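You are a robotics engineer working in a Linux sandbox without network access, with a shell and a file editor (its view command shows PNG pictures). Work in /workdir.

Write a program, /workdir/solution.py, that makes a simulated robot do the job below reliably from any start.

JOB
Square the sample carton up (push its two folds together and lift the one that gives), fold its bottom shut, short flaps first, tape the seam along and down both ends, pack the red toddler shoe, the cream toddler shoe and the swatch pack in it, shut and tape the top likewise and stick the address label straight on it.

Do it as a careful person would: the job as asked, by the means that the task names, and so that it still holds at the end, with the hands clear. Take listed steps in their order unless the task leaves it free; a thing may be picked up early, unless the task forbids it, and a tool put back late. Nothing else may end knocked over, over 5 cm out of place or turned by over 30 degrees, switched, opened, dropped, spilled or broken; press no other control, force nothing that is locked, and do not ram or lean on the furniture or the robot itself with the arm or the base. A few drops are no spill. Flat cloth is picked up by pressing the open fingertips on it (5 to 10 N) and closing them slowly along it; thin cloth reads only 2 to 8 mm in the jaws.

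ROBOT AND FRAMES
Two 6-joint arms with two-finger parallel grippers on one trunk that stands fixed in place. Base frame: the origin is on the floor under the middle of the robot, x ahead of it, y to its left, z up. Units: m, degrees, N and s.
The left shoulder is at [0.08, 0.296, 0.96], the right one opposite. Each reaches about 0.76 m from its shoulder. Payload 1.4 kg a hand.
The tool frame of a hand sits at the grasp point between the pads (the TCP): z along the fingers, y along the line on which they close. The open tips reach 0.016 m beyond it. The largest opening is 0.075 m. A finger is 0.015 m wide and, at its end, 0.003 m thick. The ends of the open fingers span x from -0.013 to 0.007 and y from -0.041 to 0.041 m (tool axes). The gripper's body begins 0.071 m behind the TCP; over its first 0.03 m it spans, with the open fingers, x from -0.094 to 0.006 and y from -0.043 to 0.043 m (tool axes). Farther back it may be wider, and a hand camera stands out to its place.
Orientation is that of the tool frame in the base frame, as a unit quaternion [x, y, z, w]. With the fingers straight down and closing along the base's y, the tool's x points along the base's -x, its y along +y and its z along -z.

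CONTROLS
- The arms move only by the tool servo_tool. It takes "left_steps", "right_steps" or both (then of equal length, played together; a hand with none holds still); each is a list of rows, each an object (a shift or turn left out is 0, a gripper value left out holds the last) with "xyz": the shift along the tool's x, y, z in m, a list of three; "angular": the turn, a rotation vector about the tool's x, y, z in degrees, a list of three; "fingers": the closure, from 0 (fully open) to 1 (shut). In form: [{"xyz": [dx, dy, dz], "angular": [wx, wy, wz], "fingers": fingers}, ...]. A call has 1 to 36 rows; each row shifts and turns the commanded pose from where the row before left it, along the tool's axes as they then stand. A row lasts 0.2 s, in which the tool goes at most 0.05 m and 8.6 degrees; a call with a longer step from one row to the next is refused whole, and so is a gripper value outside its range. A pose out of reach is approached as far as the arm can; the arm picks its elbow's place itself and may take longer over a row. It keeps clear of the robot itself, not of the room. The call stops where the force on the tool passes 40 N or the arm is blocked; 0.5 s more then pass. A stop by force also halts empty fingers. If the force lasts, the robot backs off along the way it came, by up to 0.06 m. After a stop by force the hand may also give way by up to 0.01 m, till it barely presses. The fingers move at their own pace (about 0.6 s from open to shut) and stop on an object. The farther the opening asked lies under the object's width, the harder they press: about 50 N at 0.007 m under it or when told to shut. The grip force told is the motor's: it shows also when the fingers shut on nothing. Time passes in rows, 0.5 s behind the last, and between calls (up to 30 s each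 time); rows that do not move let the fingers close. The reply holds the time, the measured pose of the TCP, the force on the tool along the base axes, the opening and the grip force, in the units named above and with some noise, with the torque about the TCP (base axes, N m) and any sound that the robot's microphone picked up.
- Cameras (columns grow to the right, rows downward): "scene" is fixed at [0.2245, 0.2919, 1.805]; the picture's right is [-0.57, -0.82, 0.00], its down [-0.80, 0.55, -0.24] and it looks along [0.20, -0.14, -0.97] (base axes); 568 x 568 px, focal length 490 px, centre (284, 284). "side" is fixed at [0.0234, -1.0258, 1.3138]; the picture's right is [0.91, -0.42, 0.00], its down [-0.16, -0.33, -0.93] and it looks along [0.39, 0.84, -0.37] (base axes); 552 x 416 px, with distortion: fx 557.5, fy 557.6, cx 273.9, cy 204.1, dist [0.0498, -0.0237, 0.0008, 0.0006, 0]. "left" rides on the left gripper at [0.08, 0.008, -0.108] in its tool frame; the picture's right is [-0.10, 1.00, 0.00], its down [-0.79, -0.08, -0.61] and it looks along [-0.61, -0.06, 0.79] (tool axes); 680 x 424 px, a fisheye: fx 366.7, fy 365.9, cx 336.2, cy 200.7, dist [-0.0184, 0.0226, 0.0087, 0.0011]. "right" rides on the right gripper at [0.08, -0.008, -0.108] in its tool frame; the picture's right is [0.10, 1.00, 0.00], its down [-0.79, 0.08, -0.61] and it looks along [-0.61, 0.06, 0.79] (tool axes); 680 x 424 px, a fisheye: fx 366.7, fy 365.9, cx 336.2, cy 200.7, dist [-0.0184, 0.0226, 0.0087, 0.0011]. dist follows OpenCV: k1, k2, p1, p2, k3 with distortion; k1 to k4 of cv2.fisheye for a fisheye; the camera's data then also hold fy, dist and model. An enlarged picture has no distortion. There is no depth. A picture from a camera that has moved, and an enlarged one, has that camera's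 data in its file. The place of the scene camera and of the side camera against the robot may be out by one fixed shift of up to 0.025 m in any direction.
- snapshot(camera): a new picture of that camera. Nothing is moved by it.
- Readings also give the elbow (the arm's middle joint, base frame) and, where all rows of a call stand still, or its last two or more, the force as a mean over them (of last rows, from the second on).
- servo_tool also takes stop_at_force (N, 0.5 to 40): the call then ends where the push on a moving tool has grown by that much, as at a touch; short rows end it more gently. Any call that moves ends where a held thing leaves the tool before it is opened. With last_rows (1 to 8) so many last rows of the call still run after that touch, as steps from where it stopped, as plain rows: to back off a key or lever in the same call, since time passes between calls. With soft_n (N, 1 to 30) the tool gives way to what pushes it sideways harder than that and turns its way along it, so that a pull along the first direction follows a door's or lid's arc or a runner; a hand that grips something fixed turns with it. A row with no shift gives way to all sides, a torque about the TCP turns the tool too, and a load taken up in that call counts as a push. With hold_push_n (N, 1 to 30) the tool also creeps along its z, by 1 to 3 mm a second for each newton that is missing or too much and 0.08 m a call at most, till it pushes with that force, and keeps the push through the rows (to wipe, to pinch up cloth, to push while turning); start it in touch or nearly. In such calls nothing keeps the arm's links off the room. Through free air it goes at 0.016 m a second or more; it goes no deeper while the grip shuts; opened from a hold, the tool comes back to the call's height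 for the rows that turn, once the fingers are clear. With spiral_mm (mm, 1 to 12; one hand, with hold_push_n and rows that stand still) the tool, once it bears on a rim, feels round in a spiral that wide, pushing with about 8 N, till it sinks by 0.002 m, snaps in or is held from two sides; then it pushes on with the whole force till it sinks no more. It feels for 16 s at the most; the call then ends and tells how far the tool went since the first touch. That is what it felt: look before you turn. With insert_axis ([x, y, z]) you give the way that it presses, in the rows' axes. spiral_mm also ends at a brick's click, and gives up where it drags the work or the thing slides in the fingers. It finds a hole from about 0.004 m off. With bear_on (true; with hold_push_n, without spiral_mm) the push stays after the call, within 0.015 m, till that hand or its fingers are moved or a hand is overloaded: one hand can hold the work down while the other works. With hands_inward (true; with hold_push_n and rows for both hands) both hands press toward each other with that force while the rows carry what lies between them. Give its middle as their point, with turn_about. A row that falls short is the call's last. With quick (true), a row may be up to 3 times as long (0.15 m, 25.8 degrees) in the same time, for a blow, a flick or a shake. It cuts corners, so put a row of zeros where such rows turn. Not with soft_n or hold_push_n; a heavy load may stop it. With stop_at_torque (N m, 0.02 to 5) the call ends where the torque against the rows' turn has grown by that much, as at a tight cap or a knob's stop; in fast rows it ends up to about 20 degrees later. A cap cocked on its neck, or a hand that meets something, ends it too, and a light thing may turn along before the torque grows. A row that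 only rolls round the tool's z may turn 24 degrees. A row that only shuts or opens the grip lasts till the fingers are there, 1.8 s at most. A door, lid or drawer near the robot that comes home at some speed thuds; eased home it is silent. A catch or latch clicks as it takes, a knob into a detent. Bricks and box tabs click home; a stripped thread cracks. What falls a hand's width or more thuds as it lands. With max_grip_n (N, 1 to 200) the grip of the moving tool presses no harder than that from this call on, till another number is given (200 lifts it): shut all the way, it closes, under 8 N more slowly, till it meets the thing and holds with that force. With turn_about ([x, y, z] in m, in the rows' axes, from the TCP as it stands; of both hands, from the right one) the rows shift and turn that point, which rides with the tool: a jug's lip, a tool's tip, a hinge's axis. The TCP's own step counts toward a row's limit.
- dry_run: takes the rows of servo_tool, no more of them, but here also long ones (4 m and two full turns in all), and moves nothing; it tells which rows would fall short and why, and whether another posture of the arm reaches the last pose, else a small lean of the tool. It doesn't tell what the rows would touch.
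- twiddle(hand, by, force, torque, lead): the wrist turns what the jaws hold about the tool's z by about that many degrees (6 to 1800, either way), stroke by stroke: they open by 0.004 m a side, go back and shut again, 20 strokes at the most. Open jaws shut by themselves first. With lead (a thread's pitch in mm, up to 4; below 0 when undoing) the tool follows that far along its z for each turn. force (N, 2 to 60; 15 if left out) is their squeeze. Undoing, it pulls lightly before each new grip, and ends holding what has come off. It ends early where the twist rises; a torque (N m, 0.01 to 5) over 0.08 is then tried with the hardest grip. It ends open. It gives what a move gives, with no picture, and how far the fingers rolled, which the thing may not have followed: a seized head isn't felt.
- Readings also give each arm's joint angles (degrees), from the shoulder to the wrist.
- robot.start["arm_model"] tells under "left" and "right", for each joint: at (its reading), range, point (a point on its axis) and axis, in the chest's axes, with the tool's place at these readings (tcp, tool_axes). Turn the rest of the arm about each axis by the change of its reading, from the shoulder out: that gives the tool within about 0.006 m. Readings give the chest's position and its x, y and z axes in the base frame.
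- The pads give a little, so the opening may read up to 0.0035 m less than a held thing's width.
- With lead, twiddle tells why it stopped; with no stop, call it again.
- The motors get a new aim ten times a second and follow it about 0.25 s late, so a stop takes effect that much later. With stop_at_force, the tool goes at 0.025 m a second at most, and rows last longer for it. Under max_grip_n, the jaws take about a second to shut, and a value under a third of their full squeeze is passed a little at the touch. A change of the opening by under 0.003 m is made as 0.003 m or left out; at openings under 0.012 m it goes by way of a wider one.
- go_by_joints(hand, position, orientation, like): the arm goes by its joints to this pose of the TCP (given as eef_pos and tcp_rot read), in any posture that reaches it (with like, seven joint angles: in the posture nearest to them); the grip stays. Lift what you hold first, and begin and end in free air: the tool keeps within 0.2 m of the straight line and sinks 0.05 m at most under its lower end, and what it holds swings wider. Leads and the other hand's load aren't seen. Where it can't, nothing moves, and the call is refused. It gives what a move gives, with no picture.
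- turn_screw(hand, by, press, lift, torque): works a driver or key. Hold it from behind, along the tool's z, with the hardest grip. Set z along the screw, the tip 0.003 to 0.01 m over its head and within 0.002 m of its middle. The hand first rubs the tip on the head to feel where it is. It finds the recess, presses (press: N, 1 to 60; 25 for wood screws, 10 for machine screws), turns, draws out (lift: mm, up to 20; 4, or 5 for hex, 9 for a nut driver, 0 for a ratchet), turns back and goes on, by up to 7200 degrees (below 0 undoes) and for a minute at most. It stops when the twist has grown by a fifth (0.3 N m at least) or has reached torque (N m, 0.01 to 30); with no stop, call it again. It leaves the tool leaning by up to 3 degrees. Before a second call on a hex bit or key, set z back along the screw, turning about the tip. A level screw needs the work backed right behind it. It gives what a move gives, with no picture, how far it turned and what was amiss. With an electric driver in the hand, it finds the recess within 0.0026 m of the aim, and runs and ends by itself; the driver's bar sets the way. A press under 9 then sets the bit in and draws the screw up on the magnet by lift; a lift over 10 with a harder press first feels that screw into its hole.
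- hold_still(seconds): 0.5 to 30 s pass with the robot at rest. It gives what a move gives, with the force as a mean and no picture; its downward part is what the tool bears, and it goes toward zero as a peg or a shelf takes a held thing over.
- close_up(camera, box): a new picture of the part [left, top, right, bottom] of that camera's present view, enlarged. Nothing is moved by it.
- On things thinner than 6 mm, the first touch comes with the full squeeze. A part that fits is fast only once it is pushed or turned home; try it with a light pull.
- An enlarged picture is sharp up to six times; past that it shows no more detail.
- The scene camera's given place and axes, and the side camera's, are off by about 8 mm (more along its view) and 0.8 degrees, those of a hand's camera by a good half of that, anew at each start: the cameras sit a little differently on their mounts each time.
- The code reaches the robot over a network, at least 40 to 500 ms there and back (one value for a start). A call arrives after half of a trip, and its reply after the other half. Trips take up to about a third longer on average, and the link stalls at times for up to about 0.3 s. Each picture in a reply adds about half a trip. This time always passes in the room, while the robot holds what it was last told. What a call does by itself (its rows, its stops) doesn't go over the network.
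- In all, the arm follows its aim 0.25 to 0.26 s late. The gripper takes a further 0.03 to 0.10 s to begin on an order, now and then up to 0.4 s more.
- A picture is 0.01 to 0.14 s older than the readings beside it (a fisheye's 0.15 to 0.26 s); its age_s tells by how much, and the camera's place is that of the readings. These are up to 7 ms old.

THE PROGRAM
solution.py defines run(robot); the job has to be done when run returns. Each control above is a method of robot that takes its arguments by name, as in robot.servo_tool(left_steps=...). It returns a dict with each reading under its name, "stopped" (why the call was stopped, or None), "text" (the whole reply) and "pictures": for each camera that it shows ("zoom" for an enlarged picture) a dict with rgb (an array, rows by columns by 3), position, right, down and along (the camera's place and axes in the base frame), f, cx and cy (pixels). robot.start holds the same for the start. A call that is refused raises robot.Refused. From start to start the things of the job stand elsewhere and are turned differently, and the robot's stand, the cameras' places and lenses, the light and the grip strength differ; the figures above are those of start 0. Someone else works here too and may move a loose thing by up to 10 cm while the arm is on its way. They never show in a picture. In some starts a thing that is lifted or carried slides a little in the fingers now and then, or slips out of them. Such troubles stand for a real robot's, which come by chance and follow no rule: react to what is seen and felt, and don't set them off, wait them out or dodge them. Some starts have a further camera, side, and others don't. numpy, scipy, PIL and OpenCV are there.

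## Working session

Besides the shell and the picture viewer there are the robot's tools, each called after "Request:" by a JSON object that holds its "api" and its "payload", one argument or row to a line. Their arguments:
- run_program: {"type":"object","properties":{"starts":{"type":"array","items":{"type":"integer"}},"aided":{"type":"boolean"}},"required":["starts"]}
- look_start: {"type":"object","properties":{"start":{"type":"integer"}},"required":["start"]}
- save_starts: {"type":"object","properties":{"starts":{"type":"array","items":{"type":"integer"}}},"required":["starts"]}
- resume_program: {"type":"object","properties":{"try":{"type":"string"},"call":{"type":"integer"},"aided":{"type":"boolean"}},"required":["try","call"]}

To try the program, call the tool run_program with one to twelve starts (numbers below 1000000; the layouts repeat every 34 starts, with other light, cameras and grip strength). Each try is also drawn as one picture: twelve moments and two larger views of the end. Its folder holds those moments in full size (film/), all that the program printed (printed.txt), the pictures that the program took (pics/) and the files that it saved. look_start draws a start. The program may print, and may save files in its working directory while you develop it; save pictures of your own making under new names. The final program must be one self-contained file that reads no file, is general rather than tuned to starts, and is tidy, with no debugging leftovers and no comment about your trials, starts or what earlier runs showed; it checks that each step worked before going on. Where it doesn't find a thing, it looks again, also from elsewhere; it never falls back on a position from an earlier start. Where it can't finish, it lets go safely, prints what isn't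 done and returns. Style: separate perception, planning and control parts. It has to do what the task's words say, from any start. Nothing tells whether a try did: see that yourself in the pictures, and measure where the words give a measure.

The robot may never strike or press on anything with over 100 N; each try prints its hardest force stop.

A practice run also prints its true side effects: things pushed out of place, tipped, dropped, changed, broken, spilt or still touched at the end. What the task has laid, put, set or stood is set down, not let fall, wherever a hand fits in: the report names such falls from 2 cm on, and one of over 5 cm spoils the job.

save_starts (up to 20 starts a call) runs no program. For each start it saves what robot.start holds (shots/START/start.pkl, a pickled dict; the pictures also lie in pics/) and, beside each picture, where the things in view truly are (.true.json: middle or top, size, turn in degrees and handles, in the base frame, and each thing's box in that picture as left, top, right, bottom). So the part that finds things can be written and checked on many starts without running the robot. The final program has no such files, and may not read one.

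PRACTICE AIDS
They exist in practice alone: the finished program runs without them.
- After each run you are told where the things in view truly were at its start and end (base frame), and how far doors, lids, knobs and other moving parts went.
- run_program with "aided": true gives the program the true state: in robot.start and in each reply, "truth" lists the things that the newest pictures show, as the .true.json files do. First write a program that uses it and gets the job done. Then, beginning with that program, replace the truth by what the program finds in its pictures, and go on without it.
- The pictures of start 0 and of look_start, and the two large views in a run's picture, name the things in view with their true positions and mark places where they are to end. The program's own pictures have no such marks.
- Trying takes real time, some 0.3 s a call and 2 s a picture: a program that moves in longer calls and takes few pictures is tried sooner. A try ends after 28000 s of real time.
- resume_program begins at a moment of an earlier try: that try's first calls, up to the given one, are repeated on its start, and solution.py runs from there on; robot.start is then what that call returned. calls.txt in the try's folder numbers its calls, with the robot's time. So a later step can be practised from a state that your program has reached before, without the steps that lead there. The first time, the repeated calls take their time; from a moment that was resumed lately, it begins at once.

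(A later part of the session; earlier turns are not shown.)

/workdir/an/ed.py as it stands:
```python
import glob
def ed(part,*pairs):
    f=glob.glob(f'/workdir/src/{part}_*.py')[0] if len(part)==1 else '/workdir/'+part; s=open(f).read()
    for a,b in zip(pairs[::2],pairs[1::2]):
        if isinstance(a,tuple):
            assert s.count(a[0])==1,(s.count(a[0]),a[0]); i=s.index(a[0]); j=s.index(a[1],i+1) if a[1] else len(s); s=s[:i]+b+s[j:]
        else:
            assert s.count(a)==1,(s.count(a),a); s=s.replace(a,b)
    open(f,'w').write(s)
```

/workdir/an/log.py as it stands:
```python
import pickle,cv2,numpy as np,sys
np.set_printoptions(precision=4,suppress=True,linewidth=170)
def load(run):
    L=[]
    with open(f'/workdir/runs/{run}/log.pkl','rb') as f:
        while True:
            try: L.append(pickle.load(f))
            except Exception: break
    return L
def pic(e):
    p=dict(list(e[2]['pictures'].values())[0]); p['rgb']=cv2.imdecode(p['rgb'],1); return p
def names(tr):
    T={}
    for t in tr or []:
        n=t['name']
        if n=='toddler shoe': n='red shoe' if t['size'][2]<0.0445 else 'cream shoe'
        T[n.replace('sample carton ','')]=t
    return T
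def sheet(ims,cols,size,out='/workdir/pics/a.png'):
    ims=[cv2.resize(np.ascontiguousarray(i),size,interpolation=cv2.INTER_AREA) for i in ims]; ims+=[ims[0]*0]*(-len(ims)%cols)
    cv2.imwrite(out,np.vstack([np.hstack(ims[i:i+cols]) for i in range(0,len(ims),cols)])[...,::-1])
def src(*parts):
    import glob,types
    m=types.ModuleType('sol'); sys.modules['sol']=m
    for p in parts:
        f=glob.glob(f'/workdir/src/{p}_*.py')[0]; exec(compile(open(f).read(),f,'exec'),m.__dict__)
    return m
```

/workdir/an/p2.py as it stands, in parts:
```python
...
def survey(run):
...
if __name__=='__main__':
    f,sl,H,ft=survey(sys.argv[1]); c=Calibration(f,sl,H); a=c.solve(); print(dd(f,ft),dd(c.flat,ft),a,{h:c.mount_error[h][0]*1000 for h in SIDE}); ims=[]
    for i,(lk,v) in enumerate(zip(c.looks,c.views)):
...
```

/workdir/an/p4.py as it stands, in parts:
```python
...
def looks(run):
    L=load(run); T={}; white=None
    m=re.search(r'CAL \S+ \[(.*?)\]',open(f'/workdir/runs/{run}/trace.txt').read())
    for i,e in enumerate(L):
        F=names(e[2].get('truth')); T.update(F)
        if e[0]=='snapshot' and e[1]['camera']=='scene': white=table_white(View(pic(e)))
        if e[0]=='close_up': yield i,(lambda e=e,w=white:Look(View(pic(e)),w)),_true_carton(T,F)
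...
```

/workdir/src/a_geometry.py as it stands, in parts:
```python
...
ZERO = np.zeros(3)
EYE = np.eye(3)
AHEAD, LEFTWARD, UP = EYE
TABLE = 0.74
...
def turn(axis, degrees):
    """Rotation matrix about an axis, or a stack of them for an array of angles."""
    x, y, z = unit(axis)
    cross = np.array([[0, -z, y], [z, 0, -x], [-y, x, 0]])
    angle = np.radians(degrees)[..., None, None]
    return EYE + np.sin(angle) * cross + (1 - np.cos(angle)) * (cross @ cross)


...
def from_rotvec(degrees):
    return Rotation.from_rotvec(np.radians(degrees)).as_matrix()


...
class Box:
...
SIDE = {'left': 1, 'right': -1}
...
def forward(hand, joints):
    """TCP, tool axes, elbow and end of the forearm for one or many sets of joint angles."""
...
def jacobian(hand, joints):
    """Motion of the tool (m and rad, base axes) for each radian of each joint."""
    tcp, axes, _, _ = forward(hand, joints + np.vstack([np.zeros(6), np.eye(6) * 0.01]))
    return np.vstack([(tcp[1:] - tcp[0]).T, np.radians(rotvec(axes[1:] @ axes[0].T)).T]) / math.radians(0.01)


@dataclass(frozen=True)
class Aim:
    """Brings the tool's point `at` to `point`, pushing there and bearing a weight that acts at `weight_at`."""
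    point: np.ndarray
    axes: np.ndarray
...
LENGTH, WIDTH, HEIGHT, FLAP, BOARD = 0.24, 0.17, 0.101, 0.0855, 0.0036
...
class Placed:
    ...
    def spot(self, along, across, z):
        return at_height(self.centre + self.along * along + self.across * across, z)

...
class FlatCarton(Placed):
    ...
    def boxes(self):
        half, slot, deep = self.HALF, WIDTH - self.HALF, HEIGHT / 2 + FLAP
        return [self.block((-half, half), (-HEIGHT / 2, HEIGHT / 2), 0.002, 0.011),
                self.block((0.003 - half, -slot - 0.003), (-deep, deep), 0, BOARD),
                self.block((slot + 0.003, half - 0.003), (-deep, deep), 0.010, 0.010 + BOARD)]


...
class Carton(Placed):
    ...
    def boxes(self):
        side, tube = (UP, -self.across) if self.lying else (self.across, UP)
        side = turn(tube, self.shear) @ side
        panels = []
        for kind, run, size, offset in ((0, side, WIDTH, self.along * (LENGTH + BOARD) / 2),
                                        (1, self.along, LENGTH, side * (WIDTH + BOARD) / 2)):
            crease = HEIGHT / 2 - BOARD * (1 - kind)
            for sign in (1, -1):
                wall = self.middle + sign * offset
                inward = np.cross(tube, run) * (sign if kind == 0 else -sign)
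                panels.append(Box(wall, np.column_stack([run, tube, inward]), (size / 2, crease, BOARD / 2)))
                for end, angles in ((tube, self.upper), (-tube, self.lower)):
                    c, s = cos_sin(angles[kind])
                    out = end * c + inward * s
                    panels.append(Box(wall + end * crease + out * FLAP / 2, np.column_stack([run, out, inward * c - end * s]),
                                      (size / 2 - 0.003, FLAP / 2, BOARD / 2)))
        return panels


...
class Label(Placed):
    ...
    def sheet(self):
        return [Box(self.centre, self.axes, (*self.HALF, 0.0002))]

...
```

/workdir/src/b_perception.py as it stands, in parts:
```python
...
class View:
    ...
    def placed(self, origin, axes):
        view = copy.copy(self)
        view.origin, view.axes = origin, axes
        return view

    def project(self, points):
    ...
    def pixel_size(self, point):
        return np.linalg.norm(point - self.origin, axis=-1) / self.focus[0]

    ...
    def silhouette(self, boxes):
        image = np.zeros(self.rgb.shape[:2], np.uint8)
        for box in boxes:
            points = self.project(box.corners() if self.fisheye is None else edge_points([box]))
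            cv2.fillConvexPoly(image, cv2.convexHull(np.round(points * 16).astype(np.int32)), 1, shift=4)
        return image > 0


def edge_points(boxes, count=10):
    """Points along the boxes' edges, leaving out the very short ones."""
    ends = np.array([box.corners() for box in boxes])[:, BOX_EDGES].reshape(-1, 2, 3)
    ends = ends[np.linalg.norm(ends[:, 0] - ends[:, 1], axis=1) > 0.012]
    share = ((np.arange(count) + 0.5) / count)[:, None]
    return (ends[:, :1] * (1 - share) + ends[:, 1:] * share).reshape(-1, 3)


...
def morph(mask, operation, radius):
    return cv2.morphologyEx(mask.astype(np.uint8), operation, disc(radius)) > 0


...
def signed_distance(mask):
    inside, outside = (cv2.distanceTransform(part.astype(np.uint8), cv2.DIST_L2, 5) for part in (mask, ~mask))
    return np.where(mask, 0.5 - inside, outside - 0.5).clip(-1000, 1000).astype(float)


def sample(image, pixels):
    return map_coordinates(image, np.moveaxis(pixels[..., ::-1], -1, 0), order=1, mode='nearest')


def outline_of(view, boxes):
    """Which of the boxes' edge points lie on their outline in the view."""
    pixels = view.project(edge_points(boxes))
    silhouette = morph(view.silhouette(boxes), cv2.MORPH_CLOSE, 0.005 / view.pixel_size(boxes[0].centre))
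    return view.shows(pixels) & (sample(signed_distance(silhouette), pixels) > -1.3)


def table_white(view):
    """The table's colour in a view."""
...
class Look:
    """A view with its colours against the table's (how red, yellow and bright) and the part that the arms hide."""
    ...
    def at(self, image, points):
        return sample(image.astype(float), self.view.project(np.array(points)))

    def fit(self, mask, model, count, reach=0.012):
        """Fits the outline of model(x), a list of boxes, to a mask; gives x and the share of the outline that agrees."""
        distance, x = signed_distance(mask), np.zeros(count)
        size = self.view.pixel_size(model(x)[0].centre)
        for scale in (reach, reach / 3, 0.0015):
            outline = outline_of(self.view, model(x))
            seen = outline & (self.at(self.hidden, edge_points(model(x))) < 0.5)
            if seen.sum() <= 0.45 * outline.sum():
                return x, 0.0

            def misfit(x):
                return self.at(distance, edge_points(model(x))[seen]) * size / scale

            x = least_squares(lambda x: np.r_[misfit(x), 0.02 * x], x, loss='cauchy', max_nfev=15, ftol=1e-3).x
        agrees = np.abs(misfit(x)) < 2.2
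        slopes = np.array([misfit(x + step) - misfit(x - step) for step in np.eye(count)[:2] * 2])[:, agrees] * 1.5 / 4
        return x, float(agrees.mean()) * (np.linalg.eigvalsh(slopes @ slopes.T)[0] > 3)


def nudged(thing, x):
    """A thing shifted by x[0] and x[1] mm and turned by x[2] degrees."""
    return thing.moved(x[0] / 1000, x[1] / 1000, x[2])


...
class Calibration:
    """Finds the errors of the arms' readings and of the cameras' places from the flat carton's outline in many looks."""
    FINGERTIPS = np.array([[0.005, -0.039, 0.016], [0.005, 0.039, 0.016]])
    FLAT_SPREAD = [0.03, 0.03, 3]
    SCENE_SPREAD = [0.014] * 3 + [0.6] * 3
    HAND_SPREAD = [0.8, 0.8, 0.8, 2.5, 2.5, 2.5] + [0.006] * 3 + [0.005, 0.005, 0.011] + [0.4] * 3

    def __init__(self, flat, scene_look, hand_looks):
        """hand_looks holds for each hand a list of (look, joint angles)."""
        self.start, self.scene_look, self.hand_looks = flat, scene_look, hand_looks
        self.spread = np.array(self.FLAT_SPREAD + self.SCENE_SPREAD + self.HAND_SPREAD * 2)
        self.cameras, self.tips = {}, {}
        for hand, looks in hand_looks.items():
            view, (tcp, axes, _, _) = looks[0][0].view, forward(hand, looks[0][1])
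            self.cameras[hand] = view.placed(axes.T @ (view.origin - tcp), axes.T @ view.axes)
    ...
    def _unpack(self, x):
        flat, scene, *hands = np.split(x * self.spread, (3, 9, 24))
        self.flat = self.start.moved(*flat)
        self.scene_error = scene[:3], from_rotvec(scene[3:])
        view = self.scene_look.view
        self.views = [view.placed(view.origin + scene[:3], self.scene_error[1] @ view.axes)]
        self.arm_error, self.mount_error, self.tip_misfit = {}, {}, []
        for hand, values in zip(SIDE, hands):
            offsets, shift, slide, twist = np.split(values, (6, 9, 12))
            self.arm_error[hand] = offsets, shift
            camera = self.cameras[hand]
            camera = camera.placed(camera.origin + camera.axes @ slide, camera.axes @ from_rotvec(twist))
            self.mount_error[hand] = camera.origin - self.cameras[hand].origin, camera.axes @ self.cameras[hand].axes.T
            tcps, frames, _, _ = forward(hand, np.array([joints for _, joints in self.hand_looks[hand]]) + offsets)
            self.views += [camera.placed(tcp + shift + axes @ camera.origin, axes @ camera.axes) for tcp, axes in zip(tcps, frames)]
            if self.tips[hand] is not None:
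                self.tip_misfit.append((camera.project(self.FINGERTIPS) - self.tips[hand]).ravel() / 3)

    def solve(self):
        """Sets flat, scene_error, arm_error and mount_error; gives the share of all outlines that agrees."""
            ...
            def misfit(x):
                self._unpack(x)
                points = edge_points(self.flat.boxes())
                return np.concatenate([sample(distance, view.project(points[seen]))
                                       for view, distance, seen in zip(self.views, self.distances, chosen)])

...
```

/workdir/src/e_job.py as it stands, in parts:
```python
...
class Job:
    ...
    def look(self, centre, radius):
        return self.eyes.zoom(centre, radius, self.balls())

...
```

```bash
cd /workdir && mkdir -p bak && cp -r src bak/src_a && cd an && python3 - <<'E'
from ed import ed
ed('a',('        half, slot, deep = self.HALF','\n\n@dataclass(frozen=True)\nclass Carton'),
'''        panels = []
        for size, along, height, slope, deep in ((LENGTH, -WIDTH, 0.002, 0, 0.137), (WIDTH, LENGTH, 0.005, 2, 0.133),
                                                 (WIDTH, -LENGTH, 0.009, 2, 0.133), (LENGTH, WIDTH, 0.012, 0, 0.137)):
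            centre, axes = self.spot(along / 2, 0, TABLE + height), self.axes @ turn(LEFTWARD, -slope)
            panels += [Box(centre, axes, (size / 2, deep - FLAP, BOARD / 2)), Box(centre, axes, (size / 2 - 0.003, deep, BOARD / 2))]
        return panels
''')
ed('b',('        distance, x = signed_distance(mask), np.zeros(count)','\n\ndef nudged'),
'''        distance, x = signed_distance(mask), np.zeros(count + 1)
        size = self.view.pixel_size(model(x)[0].centre)
        for scale in (reach, reach / 3, 0.0015):
            outline = outline_of(self.view, model(x))
            seen = outline & (self.at(self.hidden, edge_points(model(x))) < 0.5)
            if seen.sum() <= 0.45 * outline.sum():
                return x, 0.0

            def misfit(x):
                """The last of x is how many mm the mask spills over the outline."""
                return (self.at(distance, edge_points(model(x))[seen]) * size + x[-1] / 1000) / scale

            x = least_squares(lambda x: np.r_[misfit(x), 0.02 * x, x[-1] * 0.001 / scale], x, loss='cauchy', max_nfev=15, ftol=1e-3).x
        agrees = np.abs(misfit(x)) < 2.2
        slopes = np.array([misfit(x + step) - misfit(x - step) for step in np.eye(count + 1)[:2] * 2])[:, agrees] * 1.5 / 4
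        return x, float(agrees.mean()) * (np.linalg.eigvalsh(slopes @ slopes.T)[0] > 3 and abs(x[-1]) < 7)
''',
"SCENE_SPREAD = [0.014] * 3 + [0.6] * 3\n","SCENE_SPREAD = [0.014] * 3 + [0.6] * 3 + [1]\n",
"[0.005, 0.005, 0.011] + [0.4] * 3\n","[0.005, 0.005, 0.011] + [0.4] * 3 + [1]\n",
"(3, 9, 24))","(3, 10, 26))","from_rotvec(scene[3:])","from_rotvec(scene[3:6])",
"        self.arm_error, self.mount_error, self.tip_misfit = {}, {}, []\n","        self.arm_error, self.mount_error, self.tip_misfit, self.spills = {}, {}, [], [scene[6]]\n",
"offsets, shift, slide, twist = np.split(values, (6, 9, 12))","offsets, shift, slide, twist, spill = np.split(values, (6, 9, 12, 15))\n            self.spills += [*spill] * len(self.hand_looks[hand])",
'''view.project(points[seen]))
                                       for view, distance, seen in zip(self.views, self.distances, chosen)])''','''view.project(points[seen])) + spill
                                       for view, distance, spill, seen in zip(self.views, self.distances, self.spills, chosen)])''')
ed('an/p2.py',"{h:c.mount_error[h][0]*1000 for h in SIDE}","np.round(c.spills[::5],1),[((c.mount_error[h][0]*1000).round(),c.arm_error[h][0].round(1),(c.arm_error[h][1]*1000).round()) for h in SIDE],np.round(c.tip_misfit,1).tolist()")
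E
for r in 39 46 37 34; do python3 p2.py 038_start$r | sed 's/array//g'; done
```

```text
([0, 13], -0.1) ([5, 4], 0.1) 0.8324675324675325 [ 0.  -0.3 -0.4] [(([-2., -2., -2.]), ([-0.1, -0.3, -0.8,  0.5,  0.3,  0.3]), ([ 3., -0., -1.])), (([ 1.,  1., -6.]), ([ 0.4, -0.2, -0. , -2.3,  1.2, -0.5]), ([-4.,  3., -0.]))] [[-0.2, 0.3, 0.1, 0.4], [0.0, 0.0, 0.2, -0.2]]
([9, -10], -0.6) ([4, 0], -0.5) 0.8317503392130258 [ 0.2 -0.3 -0.3] [(([-1.,  2., -4.]), ([-0.1, -0.2,  0.2,  0.3,  1.2, -1.4]), ([ 4., -1.,  2.])), (([-4., -5.,  8.]), ([ 0.2, -0.2,  0.2, -2.2,  1.3, -1.4]), ([-4.,  1., -0.]))] [[-0.3, 0.1, 0.2, 0.0], [0.0, 0.2, -0.5, -0.4]]
([-14, 8], -0.3) ([2, 4], 0.1) 0.8789712556732224 [ 0.3 -0.5 -0.2] [(([-1.,  1., -2.]), ([-0.3, -0. ,  0.2, -1. ,  1.7,  1.2]), ([-2.,  4.,  1.])), (([-2.,  4.,  2.]), ([-0.8, -0. ,  0.1, -0.4, -1.6,  1.8]), ([-1., -3.,  0.]))] [[-0.1, -0.3, 0.1, -0.0], [0.1, -0.3, 0.1, 0.1]]
([-7, -11], -1.2) ([5, -6], -1.1) 0.6365663322185061 [-0.6 -0.5 -0.4] [(([ 6.,  3., -3.]), ([-0.1, -0.2, -0.4, -1.2, -1.9, -1.5]), ([-0.,  1., -1.])), (([-1.,  3.,  5.]), ([-0.2,  0. ,  0.1,  1.2,  1.6, -0.1]), ([-1., -2.,  0.]))] [[-0.0, -0.2, 0.4, 0.3], [0.2, -0.1, 0.0, -0.0]]
```

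View /workdir/pics/a.png

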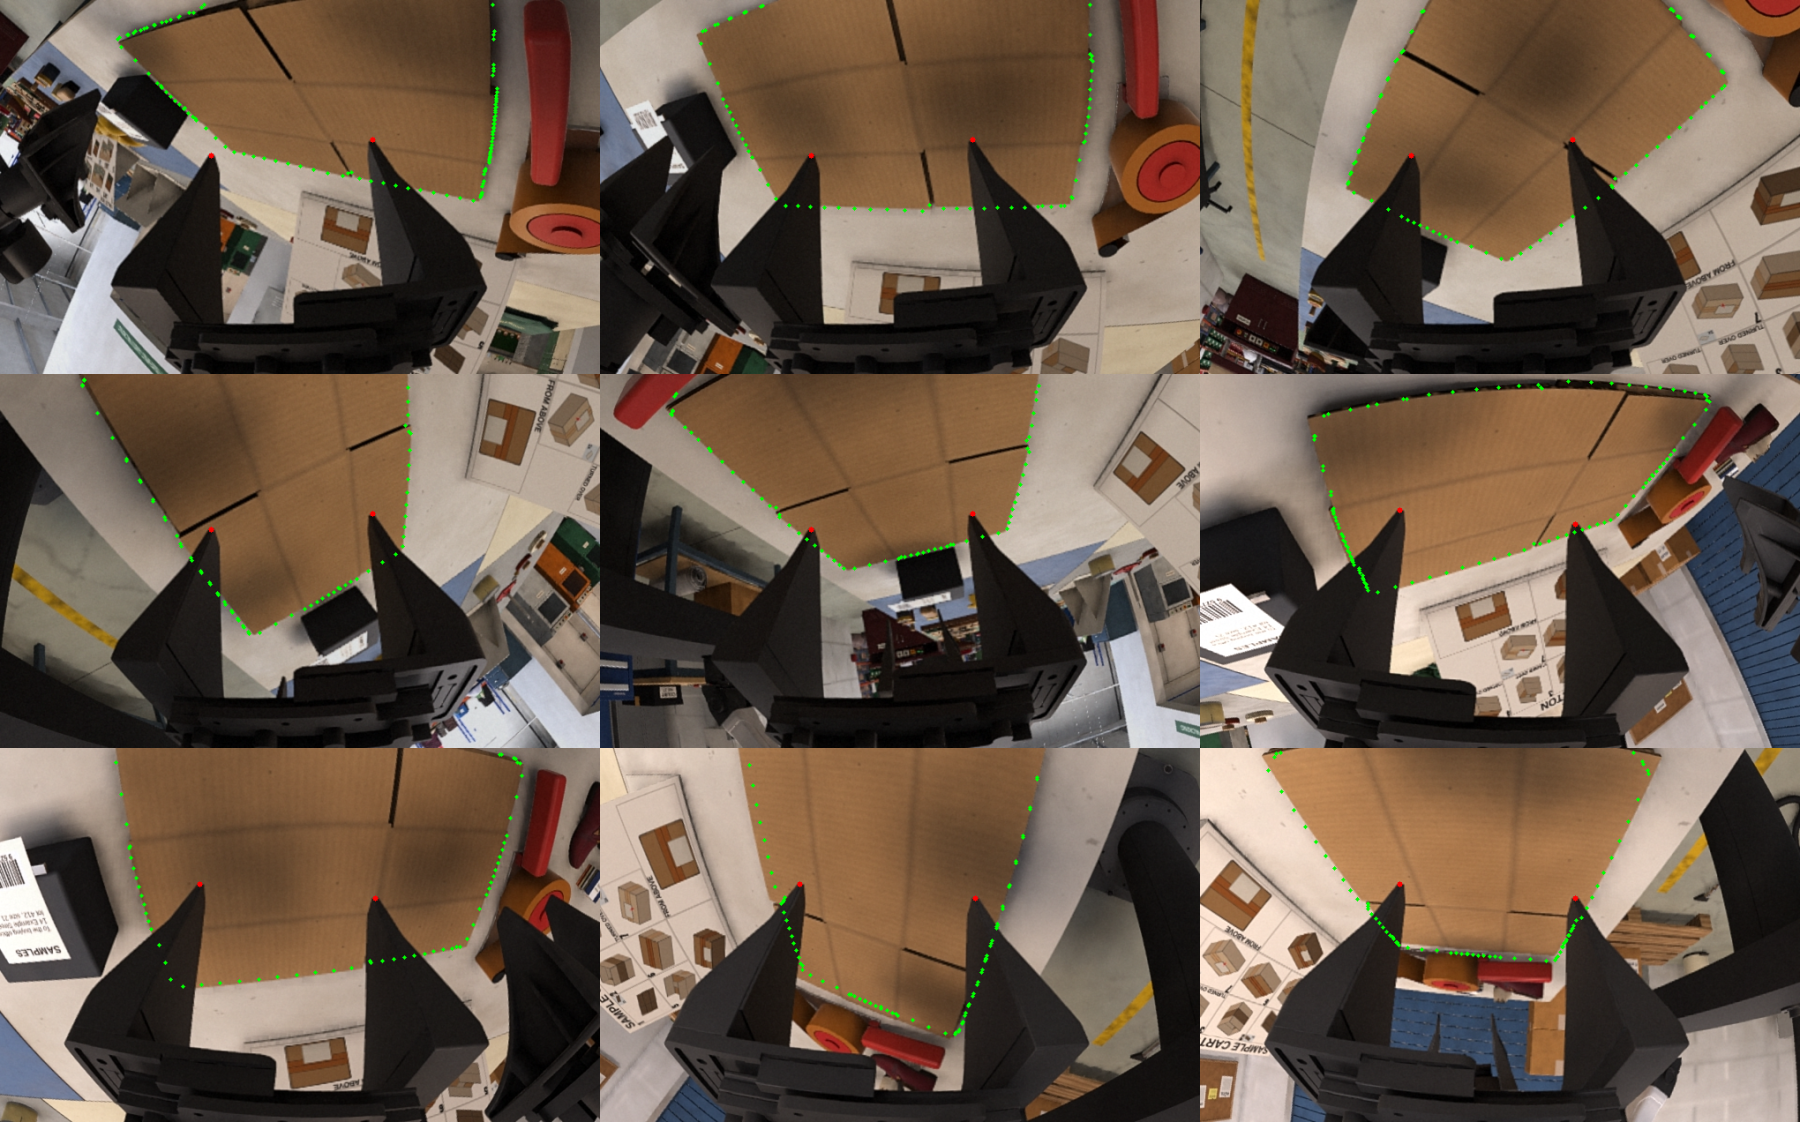

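```bash
cd /workdir/an && cat > p6.py <<'E'
from p2 import *
# per-look camera pose from the TRUE flat carton -> error against the given pose
def pose_fit(look,flat,dist,v0):
    x=np.zeros(6); pts=edge_points(flat.boxes()); cover=signed_distance(morph(look.dark,cv2.MORPH_OPEN,5))
    V=lambda x:v0.placed(v0.origin+x[:3]/1000,from_rotvec(x[3:]/5)@v0.axes)
    for sc in (10,4,1.5):
        ch=outline_of(V(x),flat.boxes())&(sample(cover,V(x).project(pts))>8)
        f=lambda x:sample(dist,V(x).project(pts[ch]))-.3
        x=least_squares(lambda x:np.r_[f(x),.3*x],x,loss='soft_l1',f_scale=sc).x
    return V(x),np.mean(np.abs(f(x))<1.5),x
for run in sys.argv[1:]:
    f,sl,H,ft=survey(run); c=Calibration(f,sl,H); a=c.solve(); print(run,a)
    i=1
    for h in SIDE:
        for lk,q in H[h]:
            tcp,R,_,_=forward(h,q); cam=c.cameras[h]
            v,ag,x=pose_fit(lk,c.flat,c.distances[i],c.views[i]); J=jacobian(h,q); com=R@np.array([-.03,0,-.11]); g=J.T@np.r_[-UP*7,np.cross(com,-UP*7)]
            print(h[0],q.round(0),'given-fk',((lk.view.origin-tcp-R@cam.origin)*1000).round(1),'%.2f'%ag,'res mm',x[:3].round(1),'as q456',np.linalg.solve(J[3:,3:],x[3:]/5).round(1),'g',g[3:].round(2)); i+=1
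E
python3 p6.py 038_start34 038_start46
```

```text
038_start34 0.6365663322185061
l [ 20.  12. 127.   8.  70.  19.] given-fk [ 0. -0. -0.] 0.93 res mm [-9.5 -2.  -2.4] as q456 [-0.8  0.3  0.2] g [ 0.4   0.14 -0.04]
l [26. 50. 48. 77. 79. 27.] given-fk [-0.  -0.3 -0.1] 0.98 res mm [-2.6 -0.5 -0.8] as q456 [-0.4  0.5 -0.2] g [-0.    0.12 -0.02]
l [ 29.  52.  45.  82.  83. -17.] given-fk [0.2 0.2 0.4] 0.99 res mm [-2.5 -0.6  0. ] as q456 [-0.3  0.2  0.2] g [-0.06  0.02 -0.01]
l [ 36.  18. 109.  27.  96. -58.] given-fk [0.  0.1 0.1] 0.85 res mm [-1.   0.7  1. ] as q456 [-0.1 -0.2 -0.3] g [ 0.35 -0.11  0.04]
l [ 14.  34.  85.  48.  62. -75.] given-fk [-0.1  0.2 -0.1] 0.86 res mm [-1.7  6.5  0. ] as q456 [-0.5 -0.1 -0.3] g [0.18 0.1  0.01]
r [ 11.  10. 128.  11.  65.  11.] given-fk [-0. -0.  0.] 0.26 res mm [-281.2  -12.1 -133.8] as q456 [-15.3   9.8  17.5] g [ 0.35  0.16 -0.04]
r [21. 44. 58. 73. 79. 21.] given-fk [ 0.3  0.3 -0.6] 0.74 res mm [1.6 1.5 2.1] as q456 [ 0.2  0.6 -1. ] g [-0.02  0.11 -0.02]
r [ 24.  48.  49.  81.  83. -22.] given-fk [-0.2  0.2 -0.3] 0.95 res mm [ 2.6 -1.6  2.1] as q456 [ 0.5 -0.6  0.1] g [-0.07  0.01 -0.01]
r [ 29.  12. 115.  26.  93. -64.] given-fk [-0.2  0.  -0.5] 0.60 res mm [   9.2  -90.4 -223.9] as q456 [-16.6 -21.9 -10.8] g [ 0.37 -0.1   0.04]
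r [  7.  33.  87.  52.  61. -81.] given-fk [-1.1 -0.1 -0.9] 0.17 res mm [ 158.5 -456.5 -140. ] as q456 [ -9.1 -11.1  -9.8] g [0.11 0.11 0.01]
038_start46 0.8317503392130258
l [ 41.   7. 134.   2.  82.  37.] given-fk [-0.  0.  0.] 1.00 res mm [-2.  -1.8 -0.5] as q456 [-0.1  0.4  0.1] g [ 0.49  0.09 -0.04]
l [40. 43. 61. 68. 81. 41.] given-fk [ 0.2  0.2 -0.1] 0.98 res mm [-3.6 -5.1 -2.3] as q456 [-0.2  0.6 -0.3] g [ 0.06  0.12 -0.02]
l [41. 51. 45. 81. 83. -4.] given-fk [-0.1  0.2  0.4] 1.00 res mm [ 0.9 -2.3 -0.6] as q456 [0.2 0.4 0.3] g [-0.05  0.04 -0.01]
l [ 54.  19. 106.  31. 104. -42.] given-fk [0.3 0.2 0.1] 0.91 res mm [ 1.1  0.7 -0.9] as q456 [-0.  -0.2  0.1] g [ 0.29 -0.14  0.04]
l [ 29.  24. 102.  34.  66. -58.] given-fk [0.1 0.  0.5] 0.94 res mm [-0.2  1.  -0.8] as q456 [-0.2 -0.2 -0.3] g [0.26 0.08 0.01]
r [ -6.  -5. 145.  20.  57.  -6.] given-fk [0. 0. 0.] 0.96 res mm [-1.3  1.3  1.4] as q456 [-0.1  0.3 -0.6] g [ 0.2   0.19 -0.05]
r [12. 20. 96. 61. 78. 12.] given-fk [-0.   0.2 -0.3] 0.98 res mm [0.4 0.8 1.5] as q456 [ 0.5  0.3 -0.8] g [-0.05  0.1  -0.02]
r [ 16.  28.  83.  72.  84. -28.] given-fk [-0.  -0.3 -0.3] 0.99 res mm [-2.   0.6  0.7] as q456 [-0.6  0.4 -0.3] g [-0.14 -0.   -0.01]
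r [ 20. -11. 139.  25.  89. -72.] given-fk [-0.2 -0.1 -0.2] 1.00 res mm [-0.8  0.4  2.1] as q456 [-0.   0.  -0.6] g [ 0.39 -0.08  0.04]
r [ -6.  19. 109.  51.  60. -97.] given-fk [ 0.5 -0.   0.2] 0.14 res mm [-102.  -125.6 -193.3] as q456 [ -6.7 -15.3   9.8] g [0.03 0.11 0.01]
```

```bash
cd /workdir/an && python3 - <<'E'
from p2 import *
f,sl,H,ft=survey('038_start34'); c=Calibration(f,sl,H); ims=[]
for i in (1,6,7,9,10,0):
    im=c.looks[i].view.rgb.copy(); im[c.distances[i]<0,2]=200; ims.append(im)
    lk=c.looks[i]; s=lk.view.silhouette(f.boxes())&~lk.dark; print(np.percentile((lk.red+lk.yellow)[s],[10,50,90,97]),np.percentile(lk.bright[s],[10,50,90]),table_white(lk.view))
sheet(ims,3,(450,280))
E
```

```text
[0.5107 0.6062 0.6442 0.6624] [0.4096 0.5952 0.6554] [166. 152. 141.]
[-0.4805  0.0728  0.1136  0.1275] [0.6046 0.8915 0.9919] [160. 118.  80.]
[0.3523 0.3947 0.427  0.4421] [0.6237 0.7899 0.9156] [140. 110.  96.]
[-0.4755  0.0265  0.0516  0.0623] [0.6227 0.8774 0.9958] [155. 111.  73.]
[-0.0405  0.0412  0.0757  0.0904] [0.6413 0.9099 1.0406] [176. 127.  85.]
[0.5516 0.5872 0.6109 0.6227] [0.5388 0.5696 0.6001] [210.  195.  179.5]
```

View /workdir/pics/a.png

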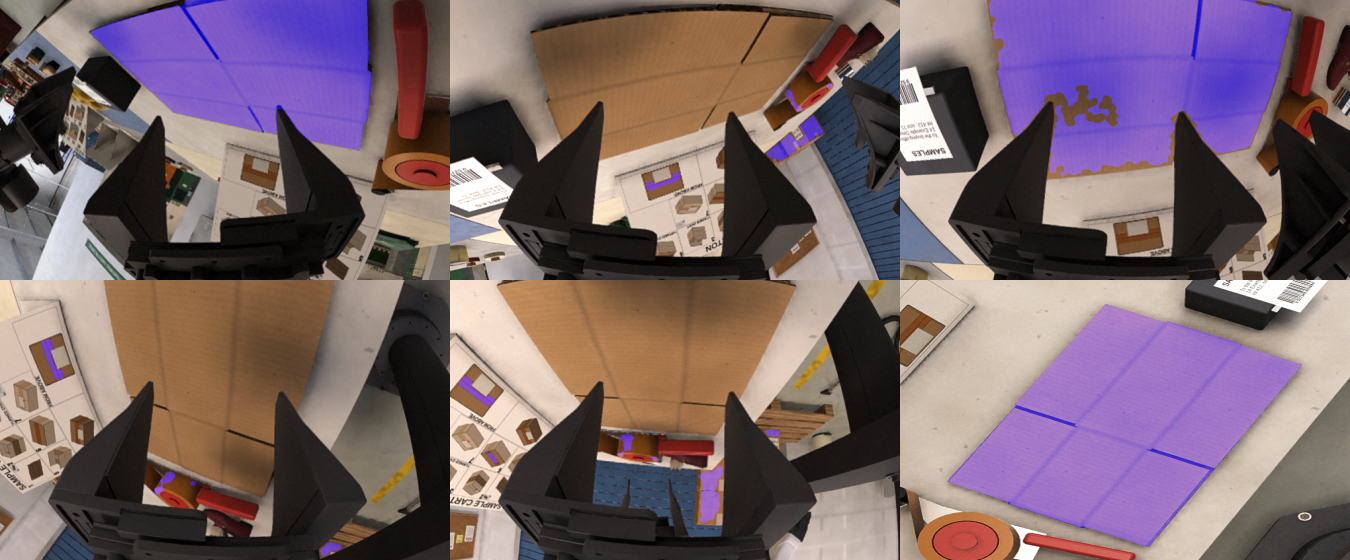

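```bash
cd /workdir/an && python3 - <<'E'
from ed import ed
ed('b','''    low, high = np.percentile(colours[:, 2], (70, 92))
''','''    blue = colours[:, 2]
    low, high = np.percentile(blue[blue >= 0.68 * np.percentile(blue, 98)], (45, 80))
''',"colours[(colours[:, 2] >= low) & (colours[:, 2] <= high)]","colours[(blue >= low) & (blue <= high)]",
"        self.mount_error, self.hand_white = {}, {}\n","        self.mount_error = {hand: (ZERO, EYE) for hand in SIDE}\n",
'''        self.hand_white[hand] = table_white(view)
        return Look(view, self.hand_white[hand])
''','''        return Look(view, table_white(view))
''',"return Look(down, self.hand_white[hand])","return Look(down, table_white(view))")
E
for r in 39 46 37 34; do python3 p2.py 038_start$r | sed 's/array//g'; done;python3 p6.py 038_start34 038_start39 | sed 's/given-fk \[[^]]*\]//'
```

```text
([0, 13], -0.2) ([7, 3], 0.2) 0.9067567567567567 [ 0.1 -0.2 -0.3] [(([-2., -2., -2.]), ([-0.1, -0.2, -0.8,  0.5,  0.4,  0.4]), ([ 4., -1., -1.])), (([ 1.,  1., -7.]), ([ 0.4, -0.2,  0.2, -2.6,  1.4, -0.3]), ([-5.,  3.,  1.]))] [[-0.3, 0.3, 0.1, 0.4], [0.0, -0.0, 0.1, -0.5]]
([9, -10], -0.7) ([3, 0], -0.5) 0.85997171145686 [ 0.2 -0.4 -0.2] [(([-1.,  2., -3.]), ([-0.1, -0.2,  0.2,  0.4,  1.1, -1.4]), ([ 3., -1.,  1.])), (([-4., -5.,  8.]), ([ 0.1, -0.2,  0.1, -1.7,  1. , -1.5]), ([-3.,  1., -0.]))] [[-0.3, 0.2, 0.2, 0.1], [0.1, 0.2, -0.2, -0.4]]
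([-14, 8], -0.2) ([2, 3], 0.0) 0.9197530864197531 [ 0.3 -0.4 -0.3] [(([-1.,  1., -2.]), ([-0.3,  0. ,  0.2, -1. ,  1.7,  1.2]), ([-2.,  4.,  0.])), (([-2.,  4.,  2.]), ([-0.7, -0. ,  0.1, -0.5, -1.4,  2.1]), ([-1., -3.,  0.]))] [[-0.1, -0.4, 0.1, -0.0], [-0.0, -0.0, -0.0, -0.0]]
([-7, -11], -1.2) ([-1, -7], -1.1) 0.88510101010101 [-0.6 -0.5 -0.3] [(([ 6.,  3., -3.]), ([ 0.1, -0.2, -0.5, -1.1, -2. , -1.4]), ([-4.,  1., -1.])), (([-1.,  4.,  6.]), ([-0.9, -0. ,  0.6,  2.1,  0.2, -0.9]), ([ 4., -2., -1.]))] [[0.0, -0.2, 0.5, 0.3], [-0.1, -0.4, 0.0, 0.2]]
038_start34 0.88510101010101
l [ 20.  12. 127.   8.  70.  19.]  0.96 res mm [-10.   -2.5   0.5] as q456 [-0.5  0.5  0.1] g [ 0.4   0.14 -0.04]
l [26. 50. 48. 77. 79. 27.]  0.97 res mm [-3.9 -0.9 -2. ] as q456 [-0.6  0.6 -0.2] g [-0.    0.12 -0.02]
l [ 29.  52.  45.  82.  83. -17.]  0.99 res mm [-2.7 -0.4 -0.5] as q456 [-0.3  0.2  0.1] g [-0.06  0.02 -0.01]
l [ 36.  18. 109.  27.  96. -58.]  0.84 res mm [-1.9 -0.8  1.9] as q456 [ 0.  -0.  -0.2] g [ 0.35 -0.11  0.04]
l [ 14.  34.  85.  48.  62. -75.]  0.90 res mm [ 0.   7.1 -0.3] as q456 [-0.1 -0.2 -0.1] g [0.18 0.1  0.01]
r [ 11.  10. 128.  11.  65.  11.]  0.88 res mm [-0.9 -0.4 -4.6] as q456 [-0.9  0.  -0.5] g [ 0.35  0.16 -0.04]
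r [21. 44. 58. 73. 79. 21.]  0.92 res mm [ 0.3  0.7 -2.7] as q456 [-0.   0.5 -0.4] g [-0.02  0.11 -0.02]
r [ 24.  48.  49.  81.  83. -22.]  0.98 res mm [-2.3  2.6  1.8] as q456 [-0.2  0.6  0.1] g [-0.07  0.01 -0.01]
r [ 29.  12. 115.  26.  93. -64.]  0.98 res mm [-0.5 -0.4  0.7] as q456 [ 0.1  0.4 -0.3] g [ 0.37 -0.1   0.04]
r [  7.  33.  87.  52.  61. -81.]  0.98 res mm [ 0.2 14.2  5.2] as q456 [-0.   0.9 -0.7] g [0.11 0.11 0.01]
038_start39 0.9067567567567567
l [ 35.  16. 123.   4.  79.  32.]  0.96 res mm [-11.1   1.4  -4.2] as q456 [-0.8  0.3 -0.7] g [ 0.47  0.1  -0.04]
l [36. 55. 38. 78. 80. 36.]  0.98 res mm [-3.1  1.1 -2.8] as q456 [-0.5  0.3 -0.3] g [ 0.05  0.12 -0.02]
l [38. 55. 38. 81. 83. -7.]  0.98 res mm [-1.5  0.9 -1.6] as q456 [-0.3  0.1  0.1] g [-0.01  0.04 -0.01]
l [ 47.  27.  95.  34. 101. -47.]  0.77 res mm [-7.6  0.5 -1.2] as q456 [-0.2  0.1  0.3] g [ 0.31 -0.13  0.04]
l [ 26.  35.  85.  42.  66. -61.]  0.85 res mm [-0.8  6.7 -2.7] as q456 [-0.7 -0.6 -0.9] g [0.24 0.08 0.01]
r [ -5.   6. 132.  20.  58.  -6.]  0.91 res mm [-4.3 -0.2 -2.2] as q456 [-0.6  0.1 -0.3] g [ 0.22  0.19 -0.04]
r [10. 32. 79. 68. 78. 11.]  0.93 res mm [-1.6  0.9 -0.9] as q456 [-0.1  0.2 -0.4] g [-0.07  0.1  -0.02]
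r [ 13.  38.  67.  79.  84. -32.]  0.97 res mm [-2.3  1.6 -0.8] as q456 [-0.3  0.2  0.2] g [-0.14 -0.01 -0.01]
r [ 16.   1. 128.  24.  87. -76.]  0.93 res mm [-0.8  1.1  0.9] as q456 [-0.1  0.2 -0.3] g [ 0.39 -0.07  0.04]
r [ -5.  30.  92.  56.  60. -96.]  0.88 res mm [4.  3.4 1.8] as q456 [ 0.6  0.3 -0.5] g [0.05 0.11 0.01]
```

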